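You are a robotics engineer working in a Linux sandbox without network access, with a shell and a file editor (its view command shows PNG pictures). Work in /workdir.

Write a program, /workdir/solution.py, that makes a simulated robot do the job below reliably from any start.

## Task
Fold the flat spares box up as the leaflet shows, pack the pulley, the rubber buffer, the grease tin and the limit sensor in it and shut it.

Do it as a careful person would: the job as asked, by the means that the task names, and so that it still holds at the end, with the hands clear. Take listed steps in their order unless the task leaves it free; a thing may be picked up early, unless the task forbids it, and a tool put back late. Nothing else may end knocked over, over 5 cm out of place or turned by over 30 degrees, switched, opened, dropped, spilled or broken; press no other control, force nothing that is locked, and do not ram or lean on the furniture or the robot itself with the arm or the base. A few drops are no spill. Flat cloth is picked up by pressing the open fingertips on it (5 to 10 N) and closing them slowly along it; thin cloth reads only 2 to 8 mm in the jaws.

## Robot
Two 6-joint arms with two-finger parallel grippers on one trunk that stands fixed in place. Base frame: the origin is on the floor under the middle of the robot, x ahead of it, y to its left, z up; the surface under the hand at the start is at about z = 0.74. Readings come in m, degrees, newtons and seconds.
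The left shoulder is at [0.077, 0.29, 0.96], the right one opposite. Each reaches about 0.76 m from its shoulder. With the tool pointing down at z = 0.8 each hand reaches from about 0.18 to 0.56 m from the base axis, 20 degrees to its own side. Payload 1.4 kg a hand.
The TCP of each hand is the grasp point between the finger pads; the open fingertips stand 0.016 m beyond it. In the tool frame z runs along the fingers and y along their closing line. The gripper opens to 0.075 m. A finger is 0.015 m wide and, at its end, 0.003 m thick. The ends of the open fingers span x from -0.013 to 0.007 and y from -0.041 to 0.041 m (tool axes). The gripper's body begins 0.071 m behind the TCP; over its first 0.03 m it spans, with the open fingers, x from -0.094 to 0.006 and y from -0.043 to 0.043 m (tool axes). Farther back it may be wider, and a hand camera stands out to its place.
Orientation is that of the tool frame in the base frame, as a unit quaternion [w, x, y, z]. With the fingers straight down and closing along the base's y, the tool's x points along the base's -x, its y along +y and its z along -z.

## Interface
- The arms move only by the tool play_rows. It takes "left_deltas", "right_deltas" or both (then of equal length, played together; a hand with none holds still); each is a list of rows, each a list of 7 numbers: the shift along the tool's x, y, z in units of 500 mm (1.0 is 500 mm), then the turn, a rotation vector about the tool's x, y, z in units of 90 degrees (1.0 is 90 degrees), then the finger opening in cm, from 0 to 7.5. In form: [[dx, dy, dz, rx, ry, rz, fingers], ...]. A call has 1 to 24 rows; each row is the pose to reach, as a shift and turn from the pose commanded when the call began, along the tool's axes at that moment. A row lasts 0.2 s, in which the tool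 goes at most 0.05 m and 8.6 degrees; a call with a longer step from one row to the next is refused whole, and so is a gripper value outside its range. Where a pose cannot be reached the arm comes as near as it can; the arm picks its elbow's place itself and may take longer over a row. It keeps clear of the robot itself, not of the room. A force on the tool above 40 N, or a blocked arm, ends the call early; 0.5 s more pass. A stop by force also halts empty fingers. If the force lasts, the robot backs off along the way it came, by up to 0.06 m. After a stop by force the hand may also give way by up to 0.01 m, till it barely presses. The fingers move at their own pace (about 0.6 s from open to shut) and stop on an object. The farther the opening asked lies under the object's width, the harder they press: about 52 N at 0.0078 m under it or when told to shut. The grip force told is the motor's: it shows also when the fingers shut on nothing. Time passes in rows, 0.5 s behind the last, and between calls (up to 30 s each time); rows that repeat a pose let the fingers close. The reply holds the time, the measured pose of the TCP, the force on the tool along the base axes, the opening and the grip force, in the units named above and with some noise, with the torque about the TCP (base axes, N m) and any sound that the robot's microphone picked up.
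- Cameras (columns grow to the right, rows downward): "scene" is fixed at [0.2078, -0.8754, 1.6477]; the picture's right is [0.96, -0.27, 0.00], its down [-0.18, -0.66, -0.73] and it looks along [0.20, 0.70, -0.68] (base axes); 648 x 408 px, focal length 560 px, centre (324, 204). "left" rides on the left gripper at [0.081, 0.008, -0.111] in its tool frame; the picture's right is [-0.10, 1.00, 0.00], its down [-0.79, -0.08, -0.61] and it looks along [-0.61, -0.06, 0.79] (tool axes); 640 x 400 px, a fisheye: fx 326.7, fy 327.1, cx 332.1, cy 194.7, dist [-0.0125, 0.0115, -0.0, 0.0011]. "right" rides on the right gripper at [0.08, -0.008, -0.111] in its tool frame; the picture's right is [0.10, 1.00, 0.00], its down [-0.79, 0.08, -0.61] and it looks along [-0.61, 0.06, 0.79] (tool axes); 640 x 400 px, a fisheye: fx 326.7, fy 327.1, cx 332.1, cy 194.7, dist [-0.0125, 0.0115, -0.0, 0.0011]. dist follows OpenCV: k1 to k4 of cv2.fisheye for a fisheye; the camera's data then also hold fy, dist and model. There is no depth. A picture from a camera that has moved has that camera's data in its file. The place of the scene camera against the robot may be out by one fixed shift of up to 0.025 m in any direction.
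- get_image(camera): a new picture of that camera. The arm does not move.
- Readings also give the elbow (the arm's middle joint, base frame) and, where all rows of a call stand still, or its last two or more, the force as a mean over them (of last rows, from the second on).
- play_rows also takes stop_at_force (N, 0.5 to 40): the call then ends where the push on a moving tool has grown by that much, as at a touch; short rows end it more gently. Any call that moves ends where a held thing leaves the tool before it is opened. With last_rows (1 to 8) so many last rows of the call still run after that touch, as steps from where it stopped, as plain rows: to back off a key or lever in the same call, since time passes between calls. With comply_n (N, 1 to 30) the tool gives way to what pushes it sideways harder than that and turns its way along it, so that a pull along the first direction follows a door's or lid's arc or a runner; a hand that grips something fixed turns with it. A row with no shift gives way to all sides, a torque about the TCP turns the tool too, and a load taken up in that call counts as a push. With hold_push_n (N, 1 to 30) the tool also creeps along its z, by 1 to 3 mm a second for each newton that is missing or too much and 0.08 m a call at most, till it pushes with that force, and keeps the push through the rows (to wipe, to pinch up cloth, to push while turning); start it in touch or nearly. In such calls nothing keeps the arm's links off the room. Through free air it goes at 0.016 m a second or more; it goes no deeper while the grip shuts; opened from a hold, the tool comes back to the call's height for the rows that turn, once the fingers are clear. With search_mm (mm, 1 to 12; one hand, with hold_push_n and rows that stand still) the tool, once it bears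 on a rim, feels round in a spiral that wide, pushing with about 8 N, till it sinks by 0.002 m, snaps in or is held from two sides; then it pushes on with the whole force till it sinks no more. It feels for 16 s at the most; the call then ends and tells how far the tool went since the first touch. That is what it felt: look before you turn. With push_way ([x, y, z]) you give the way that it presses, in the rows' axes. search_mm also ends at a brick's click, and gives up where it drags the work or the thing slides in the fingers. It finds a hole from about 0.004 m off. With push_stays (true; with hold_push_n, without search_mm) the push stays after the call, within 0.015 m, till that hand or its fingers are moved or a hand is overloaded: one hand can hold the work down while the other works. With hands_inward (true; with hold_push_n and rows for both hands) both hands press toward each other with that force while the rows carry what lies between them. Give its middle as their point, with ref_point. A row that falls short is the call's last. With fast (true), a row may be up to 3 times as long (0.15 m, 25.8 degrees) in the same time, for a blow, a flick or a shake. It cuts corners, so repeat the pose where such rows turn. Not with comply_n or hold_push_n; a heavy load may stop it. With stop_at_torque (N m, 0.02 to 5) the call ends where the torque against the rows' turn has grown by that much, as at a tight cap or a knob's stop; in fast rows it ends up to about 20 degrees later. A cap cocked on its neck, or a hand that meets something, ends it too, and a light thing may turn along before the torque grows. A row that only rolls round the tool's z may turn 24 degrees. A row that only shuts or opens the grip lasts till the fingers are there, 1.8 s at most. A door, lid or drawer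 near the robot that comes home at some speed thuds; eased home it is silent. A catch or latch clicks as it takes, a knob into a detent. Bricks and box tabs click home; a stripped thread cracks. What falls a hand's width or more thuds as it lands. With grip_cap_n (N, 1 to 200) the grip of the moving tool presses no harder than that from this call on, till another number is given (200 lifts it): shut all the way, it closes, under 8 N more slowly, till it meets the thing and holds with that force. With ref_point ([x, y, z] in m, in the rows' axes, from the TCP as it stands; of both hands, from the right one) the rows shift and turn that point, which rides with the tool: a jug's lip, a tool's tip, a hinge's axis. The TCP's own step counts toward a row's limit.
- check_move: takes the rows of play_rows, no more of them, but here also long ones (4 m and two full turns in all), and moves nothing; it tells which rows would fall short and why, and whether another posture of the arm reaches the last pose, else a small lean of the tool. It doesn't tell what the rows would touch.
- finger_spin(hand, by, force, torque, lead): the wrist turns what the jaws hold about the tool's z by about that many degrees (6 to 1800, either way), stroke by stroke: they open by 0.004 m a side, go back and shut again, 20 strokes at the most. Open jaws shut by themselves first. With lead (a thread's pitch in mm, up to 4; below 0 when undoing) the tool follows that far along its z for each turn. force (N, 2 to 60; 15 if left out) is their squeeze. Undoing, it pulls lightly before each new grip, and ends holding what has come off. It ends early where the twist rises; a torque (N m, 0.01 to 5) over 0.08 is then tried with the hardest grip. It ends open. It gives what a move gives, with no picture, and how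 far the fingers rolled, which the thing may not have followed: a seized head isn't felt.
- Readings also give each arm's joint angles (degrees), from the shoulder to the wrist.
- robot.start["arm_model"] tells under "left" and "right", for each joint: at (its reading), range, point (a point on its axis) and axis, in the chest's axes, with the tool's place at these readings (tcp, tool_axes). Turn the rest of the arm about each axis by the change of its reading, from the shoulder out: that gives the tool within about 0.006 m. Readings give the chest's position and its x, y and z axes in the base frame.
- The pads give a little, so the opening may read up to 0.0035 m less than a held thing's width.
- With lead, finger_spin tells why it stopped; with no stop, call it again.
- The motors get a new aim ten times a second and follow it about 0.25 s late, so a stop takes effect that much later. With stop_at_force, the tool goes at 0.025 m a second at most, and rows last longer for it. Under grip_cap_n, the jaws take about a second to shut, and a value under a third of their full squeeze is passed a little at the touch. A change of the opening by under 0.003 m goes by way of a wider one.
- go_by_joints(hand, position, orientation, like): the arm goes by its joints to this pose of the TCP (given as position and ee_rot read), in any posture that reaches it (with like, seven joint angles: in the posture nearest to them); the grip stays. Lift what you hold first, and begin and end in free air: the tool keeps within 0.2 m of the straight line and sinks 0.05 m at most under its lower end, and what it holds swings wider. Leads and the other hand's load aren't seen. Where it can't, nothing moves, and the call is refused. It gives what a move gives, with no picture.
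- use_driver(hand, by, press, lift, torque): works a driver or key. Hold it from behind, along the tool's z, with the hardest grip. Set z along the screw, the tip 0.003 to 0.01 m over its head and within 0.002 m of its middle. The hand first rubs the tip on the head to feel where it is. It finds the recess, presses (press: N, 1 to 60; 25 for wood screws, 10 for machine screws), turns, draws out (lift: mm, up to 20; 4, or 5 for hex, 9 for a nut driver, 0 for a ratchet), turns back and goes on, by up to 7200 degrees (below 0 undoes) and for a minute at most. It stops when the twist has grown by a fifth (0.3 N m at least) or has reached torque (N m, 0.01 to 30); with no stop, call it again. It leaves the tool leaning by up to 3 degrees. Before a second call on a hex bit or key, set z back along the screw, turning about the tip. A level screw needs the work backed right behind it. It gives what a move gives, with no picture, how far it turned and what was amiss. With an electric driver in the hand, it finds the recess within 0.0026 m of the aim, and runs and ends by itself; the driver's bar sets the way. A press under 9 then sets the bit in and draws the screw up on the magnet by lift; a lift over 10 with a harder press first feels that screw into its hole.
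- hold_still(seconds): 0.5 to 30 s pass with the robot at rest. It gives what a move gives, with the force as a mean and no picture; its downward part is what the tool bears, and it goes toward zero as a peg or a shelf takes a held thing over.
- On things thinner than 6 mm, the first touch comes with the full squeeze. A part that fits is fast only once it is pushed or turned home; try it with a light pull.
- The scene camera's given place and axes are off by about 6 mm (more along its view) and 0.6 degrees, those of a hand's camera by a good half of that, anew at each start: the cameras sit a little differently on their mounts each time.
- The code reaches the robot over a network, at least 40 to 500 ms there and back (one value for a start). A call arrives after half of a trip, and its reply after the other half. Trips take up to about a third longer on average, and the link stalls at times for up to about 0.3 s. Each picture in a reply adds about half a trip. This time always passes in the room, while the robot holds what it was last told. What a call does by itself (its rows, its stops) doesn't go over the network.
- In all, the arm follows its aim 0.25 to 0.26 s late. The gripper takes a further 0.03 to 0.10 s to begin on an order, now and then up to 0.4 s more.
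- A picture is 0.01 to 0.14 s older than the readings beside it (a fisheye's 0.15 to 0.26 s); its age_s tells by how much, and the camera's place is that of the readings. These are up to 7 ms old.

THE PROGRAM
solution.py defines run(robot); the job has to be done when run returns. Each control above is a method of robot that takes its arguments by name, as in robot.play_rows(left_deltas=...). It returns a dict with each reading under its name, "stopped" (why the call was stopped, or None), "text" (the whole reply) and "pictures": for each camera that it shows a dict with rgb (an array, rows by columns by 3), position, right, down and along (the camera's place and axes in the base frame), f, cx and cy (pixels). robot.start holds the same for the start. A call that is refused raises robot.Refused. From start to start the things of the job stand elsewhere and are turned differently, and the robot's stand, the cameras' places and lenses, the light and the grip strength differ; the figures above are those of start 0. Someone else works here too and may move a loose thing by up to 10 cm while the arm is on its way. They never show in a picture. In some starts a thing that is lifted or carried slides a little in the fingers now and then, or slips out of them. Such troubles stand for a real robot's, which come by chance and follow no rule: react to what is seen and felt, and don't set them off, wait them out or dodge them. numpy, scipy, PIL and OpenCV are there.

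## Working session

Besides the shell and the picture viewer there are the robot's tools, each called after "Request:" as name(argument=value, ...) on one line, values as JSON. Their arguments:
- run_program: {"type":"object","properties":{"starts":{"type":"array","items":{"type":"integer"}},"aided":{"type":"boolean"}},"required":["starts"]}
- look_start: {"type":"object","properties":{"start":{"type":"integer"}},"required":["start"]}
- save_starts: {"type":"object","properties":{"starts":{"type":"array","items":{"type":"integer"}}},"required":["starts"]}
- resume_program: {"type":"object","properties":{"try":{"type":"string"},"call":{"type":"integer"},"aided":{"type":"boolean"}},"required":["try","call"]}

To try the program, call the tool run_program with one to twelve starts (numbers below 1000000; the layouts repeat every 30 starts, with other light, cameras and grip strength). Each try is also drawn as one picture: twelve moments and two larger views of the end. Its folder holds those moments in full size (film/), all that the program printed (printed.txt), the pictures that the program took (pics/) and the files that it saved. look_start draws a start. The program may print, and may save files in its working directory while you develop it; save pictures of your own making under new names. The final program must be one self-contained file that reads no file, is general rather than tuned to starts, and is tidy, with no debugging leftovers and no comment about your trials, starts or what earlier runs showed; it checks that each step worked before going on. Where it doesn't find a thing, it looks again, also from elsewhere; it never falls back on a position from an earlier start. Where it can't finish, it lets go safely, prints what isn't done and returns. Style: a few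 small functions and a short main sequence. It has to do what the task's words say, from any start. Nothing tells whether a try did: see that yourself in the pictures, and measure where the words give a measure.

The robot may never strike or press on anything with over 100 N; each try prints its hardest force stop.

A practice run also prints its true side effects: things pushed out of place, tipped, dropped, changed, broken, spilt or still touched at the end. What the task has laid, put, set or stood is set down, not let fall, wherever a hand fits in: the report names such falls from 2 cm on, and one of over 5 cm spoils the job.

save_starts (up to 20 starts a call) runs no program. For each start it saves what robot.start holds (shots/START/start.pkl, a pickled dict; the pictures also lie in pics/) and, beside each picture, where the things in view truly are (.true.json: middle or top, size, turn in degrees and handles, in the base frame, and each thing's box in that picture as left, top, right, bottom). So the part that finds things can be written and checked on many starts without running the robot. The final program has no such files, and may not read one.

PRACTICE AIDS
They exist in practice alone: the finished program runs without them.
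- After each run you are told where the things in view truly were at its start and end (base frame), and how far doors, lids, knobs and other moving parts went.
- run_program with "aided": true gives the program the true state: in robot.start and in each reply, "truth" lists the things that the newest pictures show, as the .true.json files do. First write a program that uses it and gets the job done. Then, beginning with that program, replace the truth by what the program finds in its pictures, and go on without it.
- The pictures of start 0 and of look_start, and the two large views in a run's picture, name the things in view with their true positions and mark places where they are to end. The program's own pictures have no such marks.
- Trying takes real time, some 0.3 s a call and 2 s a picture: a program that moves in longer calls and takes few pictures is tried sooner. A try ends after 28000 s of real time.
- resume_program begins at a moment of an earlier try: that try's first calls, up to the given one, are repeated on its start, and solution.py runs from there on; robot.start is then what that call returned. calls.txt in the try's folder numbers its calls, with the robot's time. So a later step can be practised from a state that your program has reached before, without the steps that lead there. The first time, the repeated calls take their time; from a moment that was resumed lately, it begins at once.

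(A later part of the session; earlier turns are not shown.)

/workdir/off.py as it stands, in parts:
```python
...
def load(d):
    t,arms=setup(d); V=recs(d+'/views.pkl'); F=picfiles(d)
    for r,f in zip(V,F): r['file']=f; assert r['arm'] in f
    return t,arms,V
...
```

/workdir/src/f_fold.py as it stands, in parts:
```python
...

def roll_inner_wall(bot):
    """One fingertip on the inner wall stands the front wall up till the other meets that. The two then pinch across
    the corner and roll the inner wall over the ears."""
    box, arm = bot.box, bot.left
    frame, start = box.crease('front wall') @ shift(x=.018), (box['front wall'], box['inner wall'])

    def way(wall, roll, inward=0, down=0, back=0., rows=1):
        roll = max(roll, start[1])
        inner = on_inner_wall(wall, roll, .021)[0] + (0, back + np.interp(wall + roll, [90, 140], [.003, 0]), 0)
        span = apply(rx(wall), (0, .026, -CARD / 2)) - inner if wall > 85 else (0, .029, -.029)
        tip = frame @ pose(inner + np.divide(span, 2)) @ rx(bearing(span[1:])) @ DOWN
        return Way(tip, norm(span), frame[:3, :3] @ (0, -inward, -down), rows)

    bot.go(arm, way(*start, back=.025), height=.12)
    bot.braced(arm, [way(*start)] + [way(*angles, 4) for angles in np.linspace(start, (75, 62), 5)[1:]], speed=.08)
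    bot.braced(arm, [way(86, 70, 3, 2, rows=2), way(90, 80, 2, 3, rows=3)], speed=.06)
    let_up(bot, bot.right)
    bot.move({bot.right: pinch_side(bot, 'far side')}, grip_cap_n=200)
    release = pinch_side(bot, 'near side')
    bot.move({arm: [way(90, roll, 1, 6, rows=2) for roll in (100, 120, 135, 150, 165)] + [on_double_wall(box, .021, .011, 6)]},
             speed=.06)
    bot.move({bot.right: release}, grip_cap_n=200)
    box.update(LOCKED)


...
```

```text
truly, at the end (base frame, m): flat spares box middle [0.33, 0.009, 0.741], turned -180.0 degrees; flat spares box inside top [0.33, 0.008, 0.743], turned -180.0 degrees; flat spares box wall top middle [0.33, 0.083, 0.789], turned to 78.8 degrees (shut 90.0, open 0.0); flat spares box front wall middle [0.33, 0.086, 0.765], turned to 89.5 degrees (shut 90.0, open 0.0); flat spares box right front ear middle [0.287, 0.082, 0.765], turned to 89.6 degrees (shut 90.0, open 0.0); flat spares box inner wall middle [0.33, 0.079, 0.767], turned to 100.1 degrees (shut 90.0, open 0.0); flat spares box back wall middle [0.331, -0.068, 0.765], turned to 87.7 degrees (shut 90.0, open 0.0); flat spares box right back ear middle [0.286, -0.064, 0.765], turned to 90.0 degrees (shut 90.0, open 0.0); white guide roller middle [0.375, 0.39, 0.746], turned -90.0 degrees; orange bridge bar middle [0.3, 0.43, 0.744], turned 0.0 degrees; white guide roller middle [0.45, 0.39, 0.746], turned -90.0 degrees; flat spares box lid middle [0.33, 0.003, 0.787], turned to 93.5 degrees (shut 90.0, open 0.0); flat spares box right lid wing middle [0.264, 0.005, 0.769], turned to 91.2 degrees (shut 90.0, open 0.0); flat spares box right side middle [0.259, 0.009, 0.765], turned to 89.4 degrees (shut 90.0, open 0.0); brass spacer middle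 [0.375, 0.465, 0.746], turned -90.0 degrees; flat spares box left side middle [0.402, 0.01, 0.765], turned to 89.4 degrees (shut 90.0, open 0.0)
truly, parts that move: flat spares box wall top turns from 90 (shut) to 0 (open) degrees: -0 at the start, -0.3 to 85.2 on the way, 78.8 at the end; flat spares box front wall turns from 90 (shut) to 0 (open) degrees: -0 at the start, -0.3 to 90.6 on the way, 89.5 at the end; flat spares box lid turns from 90 (shut) to 0 (open) degrees: 0 at the start, -0.5 to 93.5 on the way, 93.5 at the end; flat spares box inner wall turns from 90 (shut) to 0 (open) degrees: 0 at the start, -0.1 to 123.3 on the way, 100.1 at the end; flat spares box right lid wing turns from 90 (shut) to 0 (open) degrees: 0 at the start, 0 to 172 on the way, 91.2 at the end; flat spares box lid flap turns from 90 (shut) to 0 (open) degrees: 0 at the start, 0 to 116.4 on the way, 86.3 at the end; flat spares box left front ear turns from 90 (shut) to 0 (open) degrees: -0 at the start, -18.4 to 144.9 on the way, 89.6 at the end; flat spares box left lid wing turns from 90 (shut) to 0 (open) degrees: 0 at the start, 0 to 172 on the way, 91.2 at the end

start 39: the program ran to its end; ended at 635 s after 378 calls; force stops 0; side effects: none; picture: runs/098_start39/film.png
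truly, at the start (base frame, m): flat spares box middle [0.259, 0.105, 0.741], turned -170.0 degrees; pulley middle [0.426, 0.335, 0.749], turned 165.0 degrees; flat spares box inside top [0.26, 0.104, 0.743], turned -170.0 degrees; rubber buffer middle [0.508, -0.16, 0.749], turned -43.0 degrees; grease tin middle [0.454, 0.018, 0.749], turned 119.0 degrees; limit sensor middle [0.504, 0.185, 0.748], turned 63.0 degrees; flat spares box left front ear middle [0.336, 0.222, 0.741], turned to -0.0 degrees (shut 90.0, open 0.0); flat spares box lid middle [0.292, -0.087, 0.741], turned to 0.0 degrees (shut 90.0, open 0.0); flat spares box back wall middle [0.276, 0.007, 0.741], turned to -0.0 degrees (shut 90.0, open 0.0); flat spares box right lid wing middle [0.209, -0.104, 0.741], turned to 0.0 degrees (shut 90.0, open 0.0); flat spares box wall top middle [0.238, 0.231, 0.741], turned to -0.0 degrees (shut 90.0, open 0.0); flat spares box front wall middle [0.243, 0.204, 0.741], turned to -0.0 degrees (shut 90.0, open 0.0); flat spares box inner wall middle [0.234, 0.257, 0.741], turned to 0.0 degrees (shut 90.0, open 0.0); flat spares box right back ear middle [0.182, -0.009, 0.741], turned to 0.0 degrees (shut 90.0, open 0.0); flat spares box left lid wing middle [0.376, -0.076, 0.741], turned to 0.0 degrees (shut 90.0, open 0.0); flat spares box lid flap middle [0.307, -0.176, 0.741], turned to 0.0 degrees (shut 90.0, open 0.0)
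truly, at the end (base frame, m): flat spares box middle [0.347, 0.017, 0.741], turned -180.0 degrees; flat spares box inside top [0.347, 0.015, 0.743], turned -180.0 degrees; flat spares box wall top middle [0.347, 0.09, 0.789], turned to 84.1 degrees (shut 90.0, open 0.0); flat spares box front wall middle [0.347, 0.094, 0.765], turned to 89.4 degrees (shut 90.0, open 0.0); flat spares box inner wall middle [0.347, 0.087, 0.766], turned to 95.0 degrees (shut 90.0, open 0.0); white guide roller middle [0.325, 0.39, 0.746], turned -90.0 degrees; flat spares box back wall middle [0.348, -0.061, 0.765], turned to 87.5 degrees (shut 90.0, open 0.0); white guide roller middle [0.4, 0.39, 0.746], turned -90.0 degrees; flat spares box lid middle [0.347, 0.01, 0.786], turned to 94.6 degrees (shut 90.0, open 0.0); orange bridge bar middle [0.25, 0.43, 0.744], turned 0.0 degrees; steel thumb nut middle [0.47, 0.4, 0.747], turned 90.0 degrees; flat spares box right side middle [0.276, 0.016, 0.765], turned to 91.5 degrees (shut 90.0, open 0.0); flat spares box right lid wing middle [0.28, 0.012, 0.768], turned to 90.8 degrees (shut 90.0, open 0.0); brass spacer middle [0.325, 0.465, 0.746], turned -90.0 degrees; flat spares box left side middle [0.419, 0.017, 0.765], turned to 89.6 degrees (shut 90.0, open 0.0); brass spacer middle [0.4, 0.465, 0.746], turned -90.0 degrees
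truly, parts that move: flat spares box left front ear turns from 90 (shut) to 0 (open) degrees: -0 at the start, -24.9 to 144.7 on the way, 89.6 at the end; flat spares box lid turns from 90 (shut) to 0 (open) degrees: 0 at the start, -0.9 to 94.6 on the way, 94.6 at the end; flat spares box back wall turns from 90 (shut) to 0 (open) degrees: -0 at the start, -1.9 to 90.6 on the way, 87.5 at the end; flat spares box right lid wing turns from 90 (shut) to 0 (open) degrees: 0 at the start, 0 to 172 on the way, 90.8 at the end; flat spares box wall top turns from 90 (shut) to 0 (open) degrees: -0 at the start, -0.4 to 90.2 on the way, 84.1 at the end; flat spares box front wall turns from 90 (shut) to 0 (open) degrees: -0 at the start, -0.3 to 92.7 on the way, 89.4 at the end; flat spares box inner wall turns from 90 (shut) to 0 (open) degrees: 0 at the start, 0 to 123.5 on the way, 95 at the end; flat spares box right back ear turns from 90 (shut) to 0 (open) degrees: 0 at the start, -21.3 to 172 on the way, 89.5 at the end

start 40: the program ran to its end; ended at 562 s after 325 calls; force stops 0; side effects: none; picture: runs/098_start40/film.png
truly, at the start (base frame, m): flat spares box middle [0.342, 0.135, 0.741], turned -168.0 degrees; pulley middle [0.595, 0.299, 0.749], turned -13.0 degrees; flat spares box inside top [0.342, 0.133, 0.743], turned -168.0 degrees; rubber buffer middle [0.538, 0.063, 0.749], turned 164.0 degrees; grease tin middle [0.586, -0.035, 0.749], turned -167.0 degrees; limit sensor middle [0.593, -0.137, 0.748], turned -88.0 degrees; flat spares box wall top middle [0.314, 0.259, 0.741], turned to -0.0 degrees (shut 90.0, open 0.0); flat spares box front wall middle [0.32, 0.233, 0.741], turned to -0.0 degrees (shut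 90.0, open 0.0); flat spares box inner wall middle [0.309, 0.285, 0.741], turned to 0.0 degrees (shut 90.0, open 0.0); flat spares box right front ear middle [0.227, 0.215, 0.741], turned to -0.0 degrees (shut 90.0, open 0.0); flat spares box left front ear middle [0.412, 0.255, 0.741], turned to -0.0 degrees (shut 90.0, open 0.0); orange t-shirt middle [0.46, -0.608, 0.766], its own corners (two of the hem, then the upper outer ends) [[0.405, -0.631, 0.746], [0.431, -0.584, 0.742], [0.469, -0.641, 0.741], [0.459, -0.462, 0.747]], the middle of its top edge [0.5, -0.57, 0.742], 20% lying open; flat spares box right side middle [0.249, 0.114, 0.741], turned to -0.0 degrees (shut 90.0, open 0.0); white guide roller middle [0.375, 0.39, 0.746], turned -90.0 degrees; flat spares box left side middle [0.435, 0.155, 0.741], turned to -0.0 degrees (shut 90.0, open 0.0); orange bridge bar middle [0.3, 0.43, 0.744], turned 0.0 degrees
truly, at the end (base frame, m): flat spares box middle [0.33, 0.007, 0.741], turned -179.0 degrees; flat spares box inside top [0.33, 0.006, 0.743], turned -179.0 degrees; flat spares box wall top middle [0.329, 0.081, 0.789], turned to 81.3 degrees (shut 90.0, open 0.0); flat spares box front wall middle [0.329, 0.084, 0.765], turned to 89.5 degrees (shut 90.0, open 0.0); flat spares box right front ear middle [0.286, 0.08, 0.765], turned to 89.6 degrees (shut 90.0, open 0.0); flat spares box inner wall middle [0.329, 0.077, 0.766], turned to 97.7 degrees (shut 90.0, open 0.0); flat spares box back wall middle [0.331, -0.07, 0.765], turned to 87.4 degrees (shut 90.0, open 0.0); white guide roller middle [0.375, 0.39, 0.746], turned -90.0 degrees; orange bridge bar middle [0.3, 0.43, 0.744], turned 0.0 degrees; white guide roller middle [0.45, 0.39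, 0.746], turned -90.0 degrees; flat spares box lid middle [0.33, 0.0, 0.787], turned to 93.6 degrees (shut 90.0, open 0.0); flat spares box right lid wing middle [0.263, 0.002, 0.769], turned to 90.7 degrees (shut 90.0, open 0.0); flat spares box right side middle [0.258, 0.006, 0.765], turned to 89.3 degrees (shut 90.0, open 0.0); brass spacer middle [0.375, 0.465, 0.746], turned -90.0 degrees; flat spares box left side middle [0.401, 0.008, 0.765], turned to 89.3 degrees (shut 90.0, open 0.0); steel thumb nut middle [0.52, 0.4, 0.747], turned 90.0 degrees
truly, parts that move: flat spares box wall top turns from 90 (shut) to 0 (open) degrees: -0 at the start, -0.6 to 98.5 on the way, 81.3 at the end; flat spares box front wall turns from 90 (shut) to 0 (open) degrees: -0 at the start, -0.3 to 91.2 on the way, 89.5 at the end; flat spares box inner wall turns from 90 (shut) to 0 (open) degrees: 0 at the start, 0 to 101.3 on the way, 97.7 at the end; flat spares box right front ear turns from 90 (shut) to 0 (open) degrees: -0 at the start, -16.9 to 135.1 on the way, 89.6 at the end; flat spares box left front ear turns from 90 (shut) to 0 (open) degrees: -0 at the start, -12.6 to 138.4 on the way, 89.6 at the end; flat spares box right side turns from 90 (shut) to 0 (open) degrees: -0 at the start, -0 to 142.6 on the way, 89.3 at the end; flat spares box left side turns from 90 (shut) to 0 (open) degrees: -0 at the start, -0 to 140.6 on the way, 89.3 at the end; flat spares box right lid wing turns from 90 (shut) to 0 (open) degrees: 0 at the start, 0 to 172 on the way, 90.7 at the end

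start 41: the program ran to its end; ended at 592 s after 339 calls; force stops 0; side effects: none; picture: runs/098_start41/film.png
truly, at the start (base frame, m): flat spares box middle [0.448, 0.126, 0.741], turned 150.0 degrees; pulley middle [0.554, -0.018, 0.749], turned -127.0 degrees; flat spares box inside top [0.447, 0.125, 0.743], turned 150.0 degrees; rubber buffer middle [0.618, 0.087, 0.749], turned 171.0 degrees; grease tin middle [0.626, -0.041, 0.749], turned 148.0 degrees; limit sensor middle [0.59, -0.14, 0.748], turned 158.0 degrees; flat spares box lid flap middle [0.306, -0.121, 0.741], turned to 0.0 degrees (shut 90.0, open 0.0); flat spares box right side middle [0.365, 0.174, 0.741], turned to -0.0 degrees (shut 90.0, open 0.0); flat spares box lid middle [0.351, -0.043, 0.741], turned to 0.0 degrees (shut 90.0, open 0.0); flat spares box right back ear middle [0.316, 0.087, 0.741], turned to 0.0 degrees (shut 90.0, open 0.0); flat spares box left lid wing middle [0.423, -0.088, 0.741], turned to 0.0 degrees (shut 90.0, open 0.0); flat spares box right lid wing middle [0.276, -0.003, 0.741], turned to 0.0 degrees (shut 90.0, open 0.0); flat spares box right front ear middle [0.417, 0.262, 0.741], turned to -0.0 degrees (shut 90.0, open 0.0); flat spares box back wall middle [0.398, 0.039, 0.741], turned to -0.0 degrees (shut 90.0, open 0.0); flat spares box front wall middle [0.498, 0.213, 0.741], turned to -0.0 degrees (shut 90.0, open 0.0); flat spares box wall top middle [0.511, 0.236, 0.741], turned to -0.0 degrees (shut 90.0, open 0.0)
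truly, at the end (base frame, m): flat spares box middle [0.334, 0.014, 0.741], turned -178.0 degrees; flat spares box inside top [0.334, 0.012, 0.743], turned -178.0 degrees; flat spares box wall top middle [0.331, 0.087, 0.789], turned to 86.2 degrees (shut 90.0, open 0.0); flat spares box front wall middle [0.331, 0.09, 0.765], turned to 89.4 degrees (shut 90.0, open 0.0); orange bridge bar middle [0.35, 0.38, 0.744], turned 0.0 degrees; flat spares box inner wall middle [0.332, 0.083, 0.766], turned to 92.9 degrees (shut 90.0, open 0.0); white guide roller middle [0.425, 0.34, 0.746], turned -90.0 degrees; flat spares box back wall middle [0.336, -0.064, 0.765], turned to 87.4 degrees (shut 90.0, open 0.0); brass spacer middle [0.425, 0.415, 0.746], turned -90.0 degrees; white guide roller middle [0.5, 0.34, 0.746], turned -90.0 degrees; flat spares box lid middle [0.334, 0.007, 0.787], turned to 93.9 degrees (shut 90.0, open 0.0); flat spares box right side middle [0.262, 0.011, 0.765], turned to 89.4 degrees (shut 90.0, open 0.0); flat spares box right lid wing middle [0.267, 0.007, 0.769], turned to 90.7 degrees (shut 90.0, open 0.0); flat spares box left side middle [0.405, 0.016, 0.765], turned to 89.4 degrees (shut 90.0, open 0.0); brass spacer middle [0.5, 0.415, 0.746], turned -90.0 degrees; steel thumb nut middle [0.57, 0.35, 0.747], turned 90.0 degrees
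truly, parts that move: flat spares box lid flap turns from 90 (shut) to 0 (open) degrees: 0 at the start, 0 to 97.3 on the way, 85.7 at the end; flat spares box right side turns from 90 (shut) to 0 (open) degrees: -0 at the start, -0 to 143.1 on the way, 89.4 at the end; flat spares box lid turns from 90 (shut) to 0 (open) degrees: 0 at the start, -0.6 to 93.9 on the way, 93.9 at the end; flat spares box right back ear turns from 90 (shut) to 0 (open) degrees: 0 at the start, -17.9 to 172 on the way, 89.6 at the end; flat spares box left lid wing turns from 90 (shut) to 0 (open) degrees: 0 at the start, 0 to 172 on the way, 90.8 at the end; flat spares box right lid wing turns from 90 (shut) to 0 (open) degrees: 0 at the start, 0 to 172 on the way, 90.7 at the end; flat spares box right front ear turns from 90 (shut) to 0 (open) degrees: -0 at the start, -17.9 to 134.3 on the way, 89.6 at the end; flat spares box back wall turns from 90 (shut) to 0 (open) degrees: -0 at the start, -1.9 to 90.6 on the way, 87.4 at the end
```

```bash
cd /workdir; grep -E "MISHAP|CRASH|UNFINISHED|DONE|LOST|passed its limit|refused|click" runs/098_*/out.txt | cut -c1-170
```

```text
runs/098_start21/out.txt:185 MISHAP the inner wall sprang back
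runs/098_start21/out.txt:270 MISHAP the inner wall sprang back
runs/098_start21/out.txt:315   ! pinch heard: click, click
runs/098_start21/out.txt:496 DONE
runs/098_start30/out.txt:191   ! pinch heard: click, click
runs/098_start30/out.txt:280   ! crease_back_ear stopped in row 5 (right hand): the force on the tool passed its limit at 44 N (the readings are from after the stop); the
runs/098_start30/out.txt:280 MISHAP a move was stopped
runs/098_start30/out.txt:373 DONE
runs/098_start31/out.txt:151   ! pinch heard: click, click
runs/098_start31/out.txt:308 DONE
runs/098_start32/out.txt:179   ! pinch heard: click, click
runs/098_start32/out.txt:341 MISHAP not found: pulley
runs/098_start32/out.txt:375 MISHAP not found: pulley
runs/098_start32/out.txt:409 MISHAP not found: pulley
runs/098_start32/out.txt:443 MISHAP not found: pulley
runs/098_start32/out.txt:492 MISHAP not found: pulley
runs/098_start32/out.txt:492 UNFINISHED not found: pulley
runs/098_start36/out.txt:24 MISHAP the flat box was not found
runs/098_start36/out.txt:52 MISHAP the flat box was not found
runs/098_start36/out.txt:80 MISHAP the flat box was not found
runs/098_start36/out.txt:108 MISHAP the flat box was not found
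runs/098_start36/out.txt:136 MISHAP the flat box was not found
runs/098_start36/out.txt:136 UNFINISHED the flat box was not found
runs/098_start37/out.txt:187 MISHAP the inner wall sprang back
runs/098_start37/out.txt:243   ! pinch heard: click, click
runs/098_start37/out.txt:401 DONE
runs/098_start39/out.txt:138 push_ear l LOST 0.20 d[-0 0 -0] FFE=-0(-10) NFE=0(-8) NBE=70(32) e[3 -4 0] 
runs/098_start39/out.txt:138 MISHAP the box is not where it should be
runs/098_start39/out.txt:215   ! press_ridge heard: click, click
runs/098_start39/out.txt:374 DONE
runs/098_start40/out.txt:137   ! pinch heard: click, click
runs/098_start40/out.txt:321 DONE
runs/098_start41/out.txt:158   ! pinch heard: click, click
runs/098_start41/out.txt:335 DONE
runs/098_start49/out.txt:116 MISHAP the far side is not up
runs/098_start49/out.txt:172 MISHAP the far side is not up
runs/098_start49/out.txt:192   ! sweep stopped (left hand): the force on the tool passed its limit at 54 N (the readings are from after the stop); the commanded pose is n
runs/098_start49/out.txt:205   ! sweep stopped (left hand): the force on the tool passed its limit at 70 N (the readings are from after the stop); the commanded pose is n
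runs/098_start49/out.txt:207 MISHAP a move was stopped
runs/098_start49/out.txt:210 MISHAP a move was stopped
runs/098_start49/out.txt:211 MISHAP a move was stopped
runs/098_start49/out.txt:211 UNFINISHED a move was stopped
runs/098_start59/out.txt:170   ! pinch heard: click, click
runs/098_start59/out.txt:349 DONE
runs/098_start8/out.txt:217 MISHAP the inner wall sprang back
runs/098_start8/out.txt:259   ! pinch heard: click, click
runs/098_start8/out.txt:459 DONE
```

```bash
cd /workdir && for s in 21 37 31; do echo == $s; awk '/roll_inner_wall/{f=1} f' runs/098_start$s/det.txt | grep -vE "^[0-9]+ +(!|~) (resync|gap)" | head -$([ $s = 31 ] && echo 26 || echo 30) | sed -E 's/ +/ /g; s/want\[[^]]*\]//g; s/roll_inner_wall/roll/; s/press_ridge/press/' | cut -c1-170; done
```

```text
== 21
122 roll | L [17 175 31] lag[1 -2 0] w41.0 F[-4 -1 3]  | r [-7 -33 -0] lag[3 2 -1] w0.0 F[1 -0 22] 
123 roll | L [14 80 59] lag[4 4 -4] w41.0 F[3 3 -3]  | R [-7 -33 0] lag[4 3 -0] w0.0 F[-2 -5 21] 
124 roll | L [15 62 45] lag[3 2 -4] w41.0 F[3 1 -0]  | R [-7 -34 0] lag[3 3 -1] w0.0 F[2 -0 20] 
125 let_up | l [14 62 45] lag[4 2 -4] w41.0 F[2 2 0]  | R [1 -41 71] lag[-5 -4 -1] w0.0 F[4 5 -1] 
126 pinch_side | l [15 62 45] lag[4 2 -4] w41.0 F[2 1 1]  | R [79 -50 76] lag[-1 -0 -1] w45.4 F[-8 -4 1] 
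127 pinch_side | l [15 62 45] lag[4 2 -4] w41.0 F[2 1 2]  | R [77 -51 23] lag[1 1 -1] w45.4 F[0 1 2] 
128 pinch_side | l [14 62 45] lag[4 2 -4] w41.0 F[2 1 1]  | R [72 -50 21] lag[-0 0 1] w10.4 F[6 3 -3] 
129 roll | l [15 62 45] lag[3 2 -3] w41.0 F[2 0 1]  | R [75 -49 74] lag[-0 -1 1] w40.3 F[1 1 -4] 
130 pinch_side | l [15 62 45] lag[3 2 -3] w41.0 F[1 2 2]  | R [-79 -51 75] lag[2 1 -0] w44.3 F[5 4 -2] 
131 pinch_side | l [15 62 45] lag[3 2 -3] w41.0 F[1 2 1]  | R [-78 -50 23] lag[1 0 -1] w44.3 F[0 0 3] 
132 pinch_side | l [15 63 44] lag[3 2 -3] w41.0 F[1 0 1]  | R [-73 -51 22] lag[1 1 -0] w10.4 F[-3 -1 2] 
133 roll | L [21 71 17] lag[-2 1 3] w10.4 F[-8 2 6]  | r [-72 -52 22] lag[1 2 -0] w2.5 F[-3 -2 3] 
134 roll | l [21 72 17] lag[-1 1 2] w10.8 F[-8 3 5]  | R [-73 -49 74] lag[-1 -1 1] w40.0 F[1 0 -4] 
135 press | l [21 72 17] lag[-1 1 2] w10.8 F[-4 1 4]  | R [-46 48 94] lag[1 1 1] w0.0 F[6 5 -3] 
136 press r 0.90 d[3 2 -0] 
137 pinch | L [19 71 16] lag[-1 1 2] w18.0 F[-4 4 4]  | r [-43 50 94] lag[0 0 1] w0.0 F[5 3 -1] 
138 pinch | L [19 71 17] lag[-1 1 1] w8.6 F[-6 3 3]  | r [-43 50 94] lag[1 0 1] w0.0 F[5 3 -2] 
139 press | l [19 71 17] lag[-1 1 1] w8.6 F[-5 4 3]  | R [-48 67 52] lag[3 2 1] w0.0 F[-1 -2 4] 
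140 press | l [22 73 16] lag[-4 -1 2] w8.6 F[-1 -0 4]  | R [-47 64 41] lag[0 -3 -1] w0.0 F[-4 -5 26] 
141 pinch | L [18 73 16] lag[-0 -1 2] w15.1 F[-2 1 2]  | r [-40 26 5] lag[-8 35 38] w0.0 F[-0 0 3] 
142 pinch | L [18 75 16] lag[0 -2 2] w9.0 F[-3 2 1]  | r [-40 25 5] lag[-7 36 38] w0.0 F[0 -0 2] 
143 press | l [18 75 16] lag[0 -2 2] w9.0 F[-3 1 1]  | R [-40 24 4] lag[-8 35 38] w0.0 F[-1 -0 7] 
144 pinch | L [18 72 16] lag[0 0 2] w15.1 F[-6 3 1]  | r [-40 24 4] lag[-8 35 38] w0.0 F[-1 -1 7] 
145 pinch | L [17 74 17] lag[1 -2 1] w8.6 F[0 0 2]  | r [-40 24 4] lag[-8 35 38] w0.0 F[-1 -1 7] 
146 press | l [17 74 17] lag[1 -2 1] w8.6 F[1 1 1]  | R [-39 23 3] lag[-9 35 38] w0.0 F[-5 -4 11] 
147 pinch | L [17 73 16] lag[1 -0 2] w14.8 F[3 -1 0]  | r [-39 23 3] lag[-9 35 38] w0.0 F[-3 -2 11] 
148 pinch | L [16 74 15] lag[2 -2 3] w9.0 F[0 1 1]  | r [-39 23 3] lag[-9 35 38] w0.0 F[-2 -2 10] 
149 press | l [16 74 15] lag[2 -2 3] w9.0 F[0 1 0]  | R [-39 23 3] lag[-9 35 38] w0.0 F[-2 -2 11] 
150 pinch | L [16 72 15] lag[2 0 3] w14.8 F[-2 1 -0]  | r [-39 23 3] lag[-9 35 38] w0.0 F[-2 -2 11] 
151 pinch | L [16 74 16] lag[2 -2 2] w9.0 F[-1 2 1]  | r [-39 23 3] lag[-9 35 38] w0.0 F[-2 -2 11] 
== 37
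116 roll | L [19 174 31] lag[-1 -1 1] w40.9 F[-5 -2 4]  | r [-5 -34 0] lag[2 2 -1] w0.0 F[1 1 21] 
117 roll | L [15 81 59] lag[3 4 -5] w40.9 F[1 3 -2]  | R [-6 -33 1] lag[3 3 -1] w0.0 F[3 -2 18] 
118 roll | L [15 61 45] lag[3 3 -4] w41.2 F[-1 1 1]  | R [-6 -34 1] lag[2 2 -1] w0.0 F[0 -0 20] 
119 let_up | l [15 62 45] lag[3 3 -4] w41.2 F[-0 3 2]  | R [-3 -46 68] lag[-1 -2 2] w0.0 F[3 2 -3] 
120 pinch_side | l [15 62 45] lag[3 2 -4] w40.9 F[-1 2 2]  | R [78 -49 75] lag[-1 -1 -0] w45.4 F[-7 -4 1] 
121 pinch_side | l [15 62 45] lag[3 2 -4] w40.9 F[0 1 3]  | R [77 -50 23] lag[1 -0 -1] w45.4 F[-0 -1 3] 
122 pinch_side | l [15 62 45] lag[3 2 -4] w40.9 F[-0 2 2]  | R [72 -48 22] lag[-0 -2 -0] w5.3 F[6 3 -2] 
123 roll | l [15 62 45] lag[3 2 -3] w40.6 F[-0 1 2]  | R [74 -48 74] lag[0 -2 1] w39.5 F[0 0 -5] 
124 pinch_side | l [15 62 45] lag[3 2 -3] w40.6 F[1 1 2]  | R [-78 -51 75] lag[1 1 -0] w44.5 F[4 4 -2] 
125 pinch_side | l [15 62 45] lag[3 2 -3] w40.6 F[0 -1 1]  | R [-78 -51 22] lag[1 1 0] w44.5 F[-1 1 2] 
126 pinch_side | l [16 62 45] lag[3 2 -3] w40.6 F[0 1 2]  | R [-73 -50 21] lag[1 -0 1] w10.9 F[-3 -2 1] 
127 roll | L [17 68 26] lag[3 5 -6] w10.4 F[3 -2 16]  | r [-72 -50 21] lag[0 0 1] w2.5 F[-0 -1 1] 
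128 ! roll stopped in row 1 (left hand): the held thing left the tool; the commanded pose is now the measured one
129 ! roll stopped in row 2 (left hand): the held thing left the tool; the commanded pose is now the measured one
130 ! roll stopped in row 2 (left hand): the held thing left the tool; the commanded pose is now the measured one
131 ! roll stopped in row 2 (left hand): the held thing left the tool; the commanded pose is now the measured one
132 ! roll stopped in row 1 (left hand): the held thing left the tool; the commanded pose is now the measured one
134 roll | l [17 74 17] lag[3 -1 2] w11.2 F[-7 4 4]  | R [-73 -51 75] lag[-1 1 -0] w40.3 F[0 -0 -4] 
135 press | l [19 74 16] lag[1 -1 4] w10.4 F[-5 2 2]  | R [-45 50 94] lag[0 -1 1] w0.0 F[5 3 -2] 
137 press r 0.89 d[-4 -5 0] 
138 pinch | L [19 73 17] lag[-1 -1 1] w21.0 F[-3 1 1]  | r [-48 42 93] lag[-0 2 2] w0.0 F[2 2 -2] 
139 pinch | L [18 75 18] lag[-0 -2 0] w8.7 F[-3 1 1]  | r [-48 42 93] lag[-0 2 2] w0.0 F[2 2 -2] 
140 press | l [18 75 18] lag[-0 -2 0] w8.7 F[-4 0 1]  | R [-47 68 51] lag[2 1 2] w0.0 F[-4 -5 3] 
141 press | l [18 75 18] lag[-0 -2 0] w8.7 F[-2 1 0]  | R [-38 27 6] lag[-9 34 38] w0.0 F[-2 -3 2] 
142 pinch | L [18 74 18] lag[0 -2 0] w15.4 F[-2 1 1]  | r [-38 27 6] lag[-9 35 38] w0.0 F[-2 -2 2] 
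143 pinch | L [18 76 18] lag[0 -3 0] w8.4 F[4 -1 1]  | r [-38 27 6] lag[-9 35 38] w0.0 F[-2 -1 2] 
144 press | l [18 76 18] lag[0 -3 0] w8.4 F[8 -2 1]  | R [-37 25 4] lag[-10 35 39] w0.0 F[0 -0 10] 
145 pinch | L [18 74 18] lag[0 -2 0] w14.6 F[2 -1 1]  | r [-37 25 4] lag[-10 35 39] w0.0 F[-0 1 9] 
146 pinch | L [17 76 17] lag[1 -3 1] w8.4 F[-0 0 0]  | r [-37 25 4] lag[-10 35 39] w0.0 F[-0 0 9] 
147 press | l [17 76 17] lag[1 -3 1] w8.4 F[1 0 -1]  | R [-38 25 4] lag[-9 34 39] w0.0 F[-4 -4 12] 
== 31
125 roll | L [17 175 31] lag[1 -1 -1] w41.2 F[-7 -1 3]  | r [-3 -33 -0] lag[2 2 -0] w0.0 F[-1 -1 22] 
126 roll | L [15 78 57] lag[3 6 -3] w41.2 F[7 2 -2]  | R [-4 -32 0] lag[3 3 -0] w0.0 F[-2 -4 22] 
127 roll | L [16 61 45] lag[3 3 -4] w41.2 F[-1 1 1]  | R [-4 -32 -0] lag[3 2 -0] w0.0 F[1 0 21] 
128 let_up | l [15 61 45] lag[3 3 -4] w41.2 F[-1 2 1]  | R [2 -44 69] lag[-4 -2 2] w0.0 F[2 2 -2] 
129 pinch_side | l [15 61 45] lag[3 3 -4] w40.9 F[-0 1 2]  | R [78 -49 75] lag[-1 -1 -0] w44.9 F[-9 -5 1] 
130 pinch_side | l [15 61 45] lag[3 3 -4] w40.9 F[6 1 1]  | R [77 -50 23] lag[1 -0 -1] w44.9 F[0 1 3] 
131 pinch_side | l [15 61 45] lag[3 3 -4] w40.9 F[5 1 1]  | R [76 -50 22] lag[-5 -0 -0] w8.7 F[7 3 -2] 
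132 roll | l [16 61 45] lag[2 3 -4] w40.9 F[4 1 1]  | R [76 -49 74] lag[-2 -1 1] w40.3 F[5 2 -3] 
133 pinch_side | l [16 61 45] lag[2 3 -4] w40.9 F[4 2 0]  | R [-79 -53 75] lag[1 3 -0] w44.1 F[5 5 -2] 
134 pinch_side | l [16 61 45] lag[2 3 -4] w40.9 F[3 0 1]  | R [-77 -53 22] lag[-0 3 -0] w44.1 F[-0 -0 3] 
135 pinch_side | l [16 61 45] lag[2 3 -3] w40.9 F[3 1 1]  | R [-71 -51 22] lag[-1 1 0] w12.2 F[-2 -1 2] 
136 roll | L [16 65 31] lag[3 7 -12] w13.9 F[0 -1 20]  | r [-71 -51 22] lag[-1 1 0] w2.3 F[-1 -2 0] 
137 roll | l [14 68 24] lag[5 4 -4] w11.6 F[1 -0 9]  | R [-73 -50 75] lag[-1 0 0] w40.3 F[0 0 -4] 
138 ! press stopped in row 2 (left hand): the held thing left the tool; the commanded pose is now the measured one
139 ! press stopped in row 2 (left hand): the held thing left the tool; the commanded pose is now the measured one
141 ! press stopped in row 12 (left hand): the held thing left the tool; the commanded pose is now the measured one
143 press | l [15 74 18] lag[4 -1 2] w11.3 F[-9 4 4]  | R [-46 47 95] lag[1 2 -0] w0.0 F[7 5 -1] 
145 press r 0.91 d[1 -2 -1] 
146 pinch | L [17 72 17] lag[1 1 1] w18.3 F[-2 1 0]  | r [-44 45 93] lag[-1 2 2] w0.0 F[5 3 -1] 
147 pinch | L [17 72 17] lag[1 0 1] w9.0 F[-4 1 -0]  | r [-44 45 93] lag[-1 2 2] w0.0 F[4 2 -1] 
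148 press | l [17 72 17] lag[1 0 1] w9.0 F[-4 1 -1]  | R [-45 69 53] lag[-0 0 0] w0.0 F[2 -1 2] 
149 press | l [19 73 16] lag[-1 -1 2] w9.0 F[-2 1 -0]  | R [-42 65 38] lag[-4 -3 4] w0.0 F[-5 -5 24] 
150 pinch | L [18 74 18] lag[-0 -1 0] w15.4 F[1 0 -1]  | r [-40 67 39] lag[-7 -6 3] w0.0 F[-3 -4 23] 
151 ! pinch heard: click, click
151 pinch | L [19 75 17] lag[-1 -2 1] w9.3 F[7 -3 -0]  | r [-39 67 38] lag[-7 -5 4] w0.0 F[-2 -2 21] 
152 press | l [18 74 17] lag[-0 -2 1] w9.3 F[7 -2 0]  | R [-42 68 60] lag[-3 1 2] w0.0 F[5 5 -3] 
```

```bash
cd /workdir && cat > tops.py <<'E'
import pickle,sys,glob
for d in sorted(glob.glob(f'runs/{int(sys.argv[1]):03d}_*')):
    f=open(d+'/views.pkl','rb'); out=[]; last=None
    while True:
        try: v=pickle.load(f)
        except EOFError: break
        t=v['truth'].get('flat spares box wall top')
        if t and t['now']>55 and (last is None or abs(t['now']-last)>1.2): last=t['now']; out.append(f"{v['call']}{v['tag'][:7]}={last:.0f}")
    print(d[9:],' '.join(out))
E
python3 tops.py 98; python3 tops.py 91; for s in 30 40 59; do grep -E "pinch |press_ridge \|" runs/098_start$s/det.txt | sed -E 's/ +/ /g; s/want\[[^]]*\]//g; s/press_ridge/press/' | cut -c1-150 | tail -7; done
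```

```text
start21 136press_r=66 220press_r=58 323inspect=81 331release=80 432release=78
start30 185press_r=98 197inspect=80 362tuck_fl=81
start31 145press_r=55 158inspect=80 166release=78 244release=76
start32 187inspect=84 195release=82 278release=80
start36 
start37 137press_r=56 251inspect=83 259release=81 337release=79
start39 224inspect=88 232release=86 310release=84
start40 129press_r=98 145inspect=80
start41 139press_r=74 165inspect=89 255slide_b=88 271release=86
start49 
start59 151press_r=96 177inspect=90 285release=89
start8 251press_r=55 267inspect=85 275release=83 395release=81
start1 138press_r=75 178press_r=67 186inspect=89 197release=87 276release=85
start15 143press_r=56 152inspect=89 163release=87 256release=85
start19 213press_r=70 222inspect=90 233release=89 312release=87
start20 156press_r=56 165inspect=85 171slide_b=87 176release=85 258release=83
start21 144press_r=97 152inspect=56 187press_r=95 196inspect=57 230press_r=93 239inspect=57 271press_r=86 279inspect=56 311press_r=80
start22 132press_r=68 141inspect=86 147slide_b=89 152release=87 237release=86
start25 161inspect=87 172release=85 268release=83
start27 181inspect=86 187slide_b=87 192release=85 273release=83
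start29 135press_r=55 178press_r=60 187inspect=88 206release=86 284release=84
start3 150inspect=90 161release=88 275release=86
start5 128press_r=63 136inspect=88 147release=87 226release=85
start8 152press_r=64 199press_r=61 242press_r=63 305inspect=72 311slide_b=84 316release=83 410release=81
190 pinch | L [17 73 19] lag[1 -0 -1] w14.9 F[-3 2 2]  | r [-39 28 7] lag[-8 33 38] w0.0 F[-4 -3 4] 
191 ! pinch heard: click, click
191 pinch | L [16 73 19] lag[2 -0 -1] w9.0 F[-8 4 2]  | r [-39 28 7] lag[-8 33 38] w0.0 F[-3 -3 4] 
192 press | l [17 73 19] lag[1 -0 -1] w9.0 F[-7 4 2]  | R [-42 67 60] lag[-3 2 2] w0.0 F[1 0 -4] 
193 press | l [17 73 19] lag[1 -0 -1] w9.0 F[-7 3 2]  | R [-44 19 118] lag[-1 -0 1] w0.0 F[5 4 -3] 
194 press | l [17 73 19] lag[1 -0 -1] w9.0 F[-6 4 3]  | R [-34 -273 199] lag[-0 -1 1] w0.0 F[4 -0 -1] 
195 press | L [19 72 67] lag[-1 0 1] w40.0 F[8 -4 -2]  | r [-34 -274 199] lag[-1 0 1] w0.0 F[2 0 -2] 
136 pinch | L [15 72 17] lag[3 1 1] w15.0 F[1 -1 -0]  | r [-38 27 5] lag[-9 35 39] w0.0 F[-2 -1 3] 
137 ! pinch heard: click, click
137 pinch | L [15 72 17] lag[3 0 1] w9.2 F[-0 0 -0]  | r [-38 27 5] lag[-8 35 40] w0.0 F[-2 -1 2] 
138 press | l [15 72 17] lag[3 0 1] w9.2 F[-2 1 1]  | R [-43 68 60] lag[-2 1 2] w0.0 F[0 0 -4] 
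139 press | l [15 72 17] lag[3 0 1] w9.2 F[-1 -1 -0]  | R [-43 18 118] lag[-2 1 0] w0.0 F[5 5 -3] 
140 press | l [15 72 17] lag[3 0 1] w9.2 F[-1 1 1]  | R [-31 -272 200] lag[-0 -3 0] w0.0 F[3 1 -1] 
142 press | L [17 71 67] lag[1 2 1] w40.1 F[7 -2 -2]  | r [-31 -274 199] lag[-0 -1 1] w0.0 F[5 1 2] 
170 ! pinch heard: click, click
170 pinch | L [15 73 19] lag[3 -1 -1] w14.7 F[-1 2 1]  | r [-41 70 41] lag[-6 -6 1] w0.0 F[-3 -4 23] 
171 pinch | L [15 73 18] lag[3 -1 -0] w9.0 F[4 -1 0]  | r [-41 69 40] lag[-6 -5 1] w0.0 F[-3 -4 21] 
172 press | l [15 72 18] lag[3 0 -0] w9.0 F[2 -0 -0]  | R [-42 70 60] lag[-3 2 2] w0.0 F[-1 0 -4] 
173 press | l [15 72 18] lag[3 0 -0] w9.0 F[2 -1 1]  | R [-44 22 119] lag[-1 -0 -0] w0.0 F[5 5 -2] 
174 press | l [15 72 18] lag[3 0 -0] w9.0 F[1 -0 0]  | R [-14 -273 199] lag[-0 -1 1] w0.0 F[2 0 -2] 
175 press | L [17 71 66] lag[1 1 2] w40.0 F[1 -1 -3]  | r [-14 -273 199] lag[-0 -0 1] w0.0 F[3 1 -1] 
```

```bash
cd /workdir && cat src/b_see.py; ls runs/098_start36/pics | head -12; head -24 runs/098_start36/out.txt
```

```text
# ---------------------------------------------------------------- seeing

TABLE_COLOUR = np.array([.82, 1, .905])
# The outline of an open finger in the tool's frame: (y, z) along its outer edge and (x, z) along its inner one.
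FINGER_OUTER = np.array([(3.4, 14), (4.1, 10), (4.9, 4), (6.5, -2), (7, -8), (9.1, -14), (12.5, -22), (15.8, -30),
                         (19.1, -38)]) / 1000
FINGER_INNER = np.array([(-4.1, 14), (-5.5, 10), (-10.6, 4), (-17.9, -2), (-25.1, -10), (-29.4, -18), (-33.1, -26),
                         (-38, -34)]) / 1000


def pixels(image, uv):
    """The image's values at these places; zero outside it."""
    places = np.float32(uv).reshape(len(uv), -1, 2)
    return cv2.remap(image, places, None, cv2.INTER_LINEAR).reshape(uv.shape[:-1] + image.shape[2:])


def across(tangents):
    return tangents[:, ::-1] * [1, -1] / (norm(tangents, axis=1)[:, None] + 1e-9)


class View:
    """A hand camera's picture, with the posture that it was taken in."""

    def __init__(self, arm, picture):
        self.arm, self.lens, self.q, self.width, self.weight = arm, picture, arm.q, arm.width, arm.weight(arm.q)
        self.rgb = cv2.GaussianBlur(np.float32(picture['rgb']), (0, 0), .8)
        table = self.rgb[self.rgb[..., 0] < .9 * self.rgb[..., 1] - 3]
        if len(table) > 3000:
            self.rgb *= TABLE_COLOUR / np.median(table / table[:, 1:2], 0)
        red, green, blue = cv2.split(self.rgb)
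        self.hue = (red - green) / (red + green + 20)
        is_card = (self.hue > .04) & (self.hue < .2) & (blue > .5 * green)
        self.card = np.float32(is_card) - (self.hue < -.045)        # 1 on card, -1 on the table, else 0

    def camera(self):
        return self.arm.hand(self.q, self.weight) @ CAMERAS[self.arm.name] @ twist(self.arm.errors[SEAT])

    def project(self, points, camera=None):
        x, y, z = np.moveaxis(apply(inv(self.camera() if camera is None else camera), points), -1, 0)
        radius = np.hypot(x, y) + 1e-9
        angle = np.minimum(np.arctan2(radius, z), 1.8)
        scale = angle * np.polyval([*self.lens['dist'][::-1], 1], angle ** 2) / radius
        return np.stack([self.lens['cx'] + self.lens['f'] * scale * x, self.lens['cy'] + self.lens['fy'] * scale * y], -1)

    def silhouette(self, outlines):
        mask = np.zeros(self.card.shape, np.uint8)
        for face in np.int32(outlines * 8):
            for polygon in np.split(face, np.flatnonzero(np.diff(OWNERS)) + 1):
                cv2.fillPoly(mask, [polygon], 1, shift=3)
        return mask

    def overlap(self, points):
        """The pixels of card, less those of table, that a box with these outline points would cover."""
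        return self.card[self.silhouette(self.project(points)) > 0].sum()

    def contour(self, box):
        """The model's outer contour: points of the blank, their panels, their pixels and the normals there."""
        outlines = self.project(box.place(FACES))
        mask = self.silhouette(outlines)
        tangents = self.project(box.place(POINTS + .004 * TANGENTS)) - outlines[0]
        index = np.tile(np.flatnonzero(norm(tangents, axis=1) > 1.5), 2)
        normals = across(tangents[index]) * np.repeat([1, -1], len(index) // 2)[:, None]
        face = (outlines[:, index] * normals).sum(2).argmax(0)
        uv = outlines[face, index]
        if not len(uv):
            return uv, uv, uv, uv
        outer = ~pixels(mask, uv[:, None] + normals[:, None] * np.c_[[2.5, 5, 9]]).any(1)
        outer &= (uv > 4).all(1) & (uv < np.array(mask.shape[::-1]) - 5).all(1)
        return FACES[face, index][outer], OWNERS[index][outer], uv[outer], normals[outer]


def find_edges(image, sides, uv, normals, reach):
    """How far along each normal the image falls off, with `sides` positive before and negative after; NaN if nowhere."""
    offsets = np.arange(-reach - 3, reach + 3.1, .5)
    lines = uv[:, None] + normals[:, None] * offsets[:, None]
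    values, signs = pixels(image, lines), pixels(sides, lines)
    fall = values[:, 4:-8] - values[:, 8:-4]
    score = fall * (signs[:, :-12] > .5) * (signs[:, 12:] < -.5) * np.exp(-.5 * (offsets[6:-6] / reach) ** 2)
    best = score.argmax(1)
    near = np.take_along_axis(fall, np.clip(best[:, None] + np.arange(-3, 4), 0, fall.shape[1] - 1), 1)
    near = np.maximum(near - .5 * near.max(1, keepdims=True), 1e-9)
    return np.where(score.max(1) > .03, offsets[6:-6][best] + near @ np.arange(-1.5, 2, .5) / near.sum(1), np.nan)


class Tracker:
    """A Kalman filter over the errors of both arms and the state of the box."""
    ARMS = {'left': slice(0, 30), 'right': slice(30, 60)}
    BOX = slice(60, None)

    def __init__(self):
        self.state = np.zeros(60 + len(STATE))
        self.spread = np.diag(np.r_[ARM_DOUBT, ARM_DOUBT, np.ones(len(STATE))] ** 2)
        self.box, self.postures = Box(self.state[self.BOX]), dict.fromkeys(self.ARMS, 0)
        self.fast = set()       # the panels that can no longer move

    def doubt_box(self, place, angles):
        """Drops what is known of the box but its present estimate."""
        angles = [.05 if name in self.fast else angle for name, angle in zip(STATE[3:], angles)]
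        self.spread[self.BOX] = self.spread[:, self.BOX] = 0
        self.spread[self.BOX, self.BOX] = np.diag(np.r_[place, place, 400 * place, angles] ** 2)

    def doubt_posture(self, view):
        """The local part of an arm's errors fades as its joints turn."""
        name = view.arm.name
        local, kept = np.arange(60)[self.ARMS[name]][LOCAL], np.exp(-.1 - norm(view.q - self.postures[name]))
        self.postures[name] = view.q
        self.state[local] *= kept
        self.spread[local] *= kept
        self.spread[:, local] *= kept
        self.spread[local, local] += (1 - kept ** 2) * ARM_DOUBT[LOCAL] ** 2

    def update(self, predict, normals, offsets, prior, noise):
        """One robust Gauss-Newton step toward the edges found. Gives the state's covariance after it."""
        found = np.isfinite(offsets)
        now, doubts = predict(), np.sqrt(np.diag(self.spread))
        slopes = np.zeros((found.sum(), len(self.state)))
        for i, step in enumerate(doubts * .01):
            self.state[i] += step
            slopes[:, i] = ((predict() - now) * normals).sum(1)[found] / step
            self.state[i] -= step
        offsets = misfit = offsets[found]
        misfit, offsets = misfit * .3, offsets + slopes @ (self.state - prior)
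        for _ in range(4):
            weighted = slopes.T / (noise ** 2 + (2 * misfit) ** 2)
            spread = np.linalg.solve(np.eye(len(prior)) + self.spread @ weighted @ slopes, self.spread)
            self.state[:] = prior + spread @ weighted @ offsets
            misfit = offsets - slopes @ (self.state - prior)
        return (spread + spread.T) / 2

    def seat_camera(self, view):
        """Finds how the camera sits on the hand from the outline of the open fingers."""
        half, points, tangents, outward = view.width / 2, [], [], []
        for side in (1, -1):
            outer = [(.006, side * (half + y), z) for y, z in FINGER_OUTER]
            inner = [(x, side * half, z) for x, z in FINGER_INNER]
            points += outer + inner
            tangents += [*np.gradient(outer, axis=0), *np.gradient(inner, axis=0)]
            outward += [(0, side * .001, 0)] * len(outer) + [(-.001, 0, 0)] * len(inner)

        def predict(aside=0):
            return view.project(np.add(points, aside), CAMERAS[view.arm.name] @ twist(view.arm.errors[SEAT]))

        normals = across(predict(np.array(tangents) * .1) - predict())
        normals *= np.sign(((predict(outward) - predict()) * normals).sum(1))[:, None]
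        dark, prior = -np.log(view.rgb.max(2) + 8), self.state.copy()
        sides = np.sign(dark - cv2.blur(dark, (11, 11)))
        for reach in (14, 8, 4, 2):
            offsets = find_edges(dark / 4, sides, predict(), normals, reach)
            spread = self.update(predict, normals, offsets, prior, max(1, reach / 3))
        self.spread = spread

    def follow(self, view, reaches=(20, 10, 5, 3)):
        """Fits the model to the edges between card and table. Gives the share of its contour that then agrees."""
        prior, spread = self.state.copy(), self.spread
        for reach in reaches:
            points, owners, uv, normals = view.contour(self.box)
            if len(uv) < 10:
                return 0
            offsets = find_edges(view.hue, view.card, uv, normals, reach)
            spread = self.update(lambda: view.project(self.box.place(points, owners)), normals, offsets, prior,
                                 max(1.2, reach / 3))
        self.spread = spread
        return self.agreement(view)

    def agreement(self, view):
        _, _, uv, normals = view.contour(self.box)
        if not len(uv):
            return 0
        inside, outside = (pixels(view.card, uv + normals * step) for step in (-2.5, 2.5))
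        right, wrong = ((inside > .5) & (outside < -.5)).sum(), ((inside < -.5) | (outside > .5)).sum()
        return right / (right + wrong + 2)

    def scan(self, views, name, values, pull=0.):
        """Sets one figure of the box to the value at which it best covers the card; `pull` favours the present one."""
        present, scores = self.box[name], []
        for value in values:
            self.box[name] = value
            points = self.box.place(FACES)
            scores.append(sum(view.overlap(points) for view in views) - pull * abs(value - present))
        self.box[name] = values[np.argmax(scores)]
        return max(scores)

    def search(self, views, scale=1.):
        """Shifts and turns the box to where it best covers the card."""
        for step in scale * np.array([.04, .015, .015, .005]):
            for name, unit in (('y', 1), ('x', 1), ('heading', 300)):
                score = self.scan(views, name, self.box[name] + step * unit * np.arange(-3, 4))
        return score

    def calibrate(self, views):
        """Finds the flat blank and fits the arms' errors to all views of it. Tells whether they agree."""
        tries, before = [], (self.state.copy(), self.spread.copy())
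        for heading in range(-180, 180, 60):
            self.box.state[:3] = .35 - .06 * sin(heading), .06 * cos(heading), heading
            tries.append((self.search(views[:4]), *self.box.state[:3]))
        self.box.state[:3] = max(tries)[1:]
        self.doubt_box(.03, np.full(len(STATE) - 3, .3))
        for view in sorted(views, key=lambda view: -view.overlap(self.box.place(FACES))):
            self.doubt_posture(view)
            self.follow(view, (40, 20, 10, 5, 3))
        return self.confirmed(views, .8, before)

    def recover(self, views):
        """Finds the box again after it may have been moved or bent. Tells whether the views then agree."""
        tries, before = [], (self.state.copy(), self.spread.copy())
        guesses = [{'heading': self.box['heading'] + turn} for turn in (0, -30, 30)]
        if self.box['flap'] > 20:
            guesses += [{'back wall': back, 'lid': lid, 'flap': 50} for back, lid in ((10, 0), (20, 40), (50, 50), (89, 91))]
        for guess in guesses:
            self.state[:] = before[0]
            self.box.update(guess)
            tries.append((self.search(views), *self.box.state))
        self.box.state[:] = max(tries)[1:]
        for _ in range(2):
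            for name in [name for name in STATE[3:] if name not in self.fast]:
                self.scan(views, name, np.arange(0, 121 if name == 'inner wall' else 96, 5.), 6)
            self.search(views, .2)
        self.doubt_box(.01, [8 if self.box[name] > 3 else 3 for name in STATE[3:]])
        for view in views:
            self.doubt_posture(view)
            self.follow(view, (12, 6, 3))
        return self.confirmed(views, .75, before)

    def confirmed(self, views, share, before):
        """Whether the views agree with the fit; if not, it is undone."""
        if np.median([self.agreement(view) for view in views]) > share:
            return True
        self.state[:], self.spread = before
        return False

    def track(self, view, moved):
        """Follows the box into a new view, searching more widely as long as it doesn't agree."""
        if len(view.contour(self.box)[0]) < 20:
            return True
        self.doubt_posture(view)
        self.doubt_box(.004, [10 if name in moved else 3 if self.box[name] > 5 else .7 for name in STATE[3:]])
        state, spread = self.state.copy(), self.spread
        for scale in (0, .3, 1):
            if scale:
                self.search([view], scale)
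            self.follow(view, (16, 8))
            for name in moved:
                self.scan([view], name, self.box[name] + np.arange(-90, 40, 3)[::-1].clip(-self.box[name]), 12)
            self.state[:60], self.spread = state[:60], spread
            if self.follow(view, (8, 4, 3)) > .75:
                return True
            self.state[:], self.spread = state, spread
        return False
000_left.json
000_left.png
000_right.json
000_right.png
000_scene.json
000_scene.png
002_left.json
002_left.png
003_right.json
003_right.png
005_left.json
005_left.png
24 MISHAP the flat box was not found
52 MISHAP the flat box was not found
80 MISHAP the flat box was not found
108 MISHAP the flat box was not found
136 MISHAP the flat box was not found
136 UNFINISHED the flat box was not found
```

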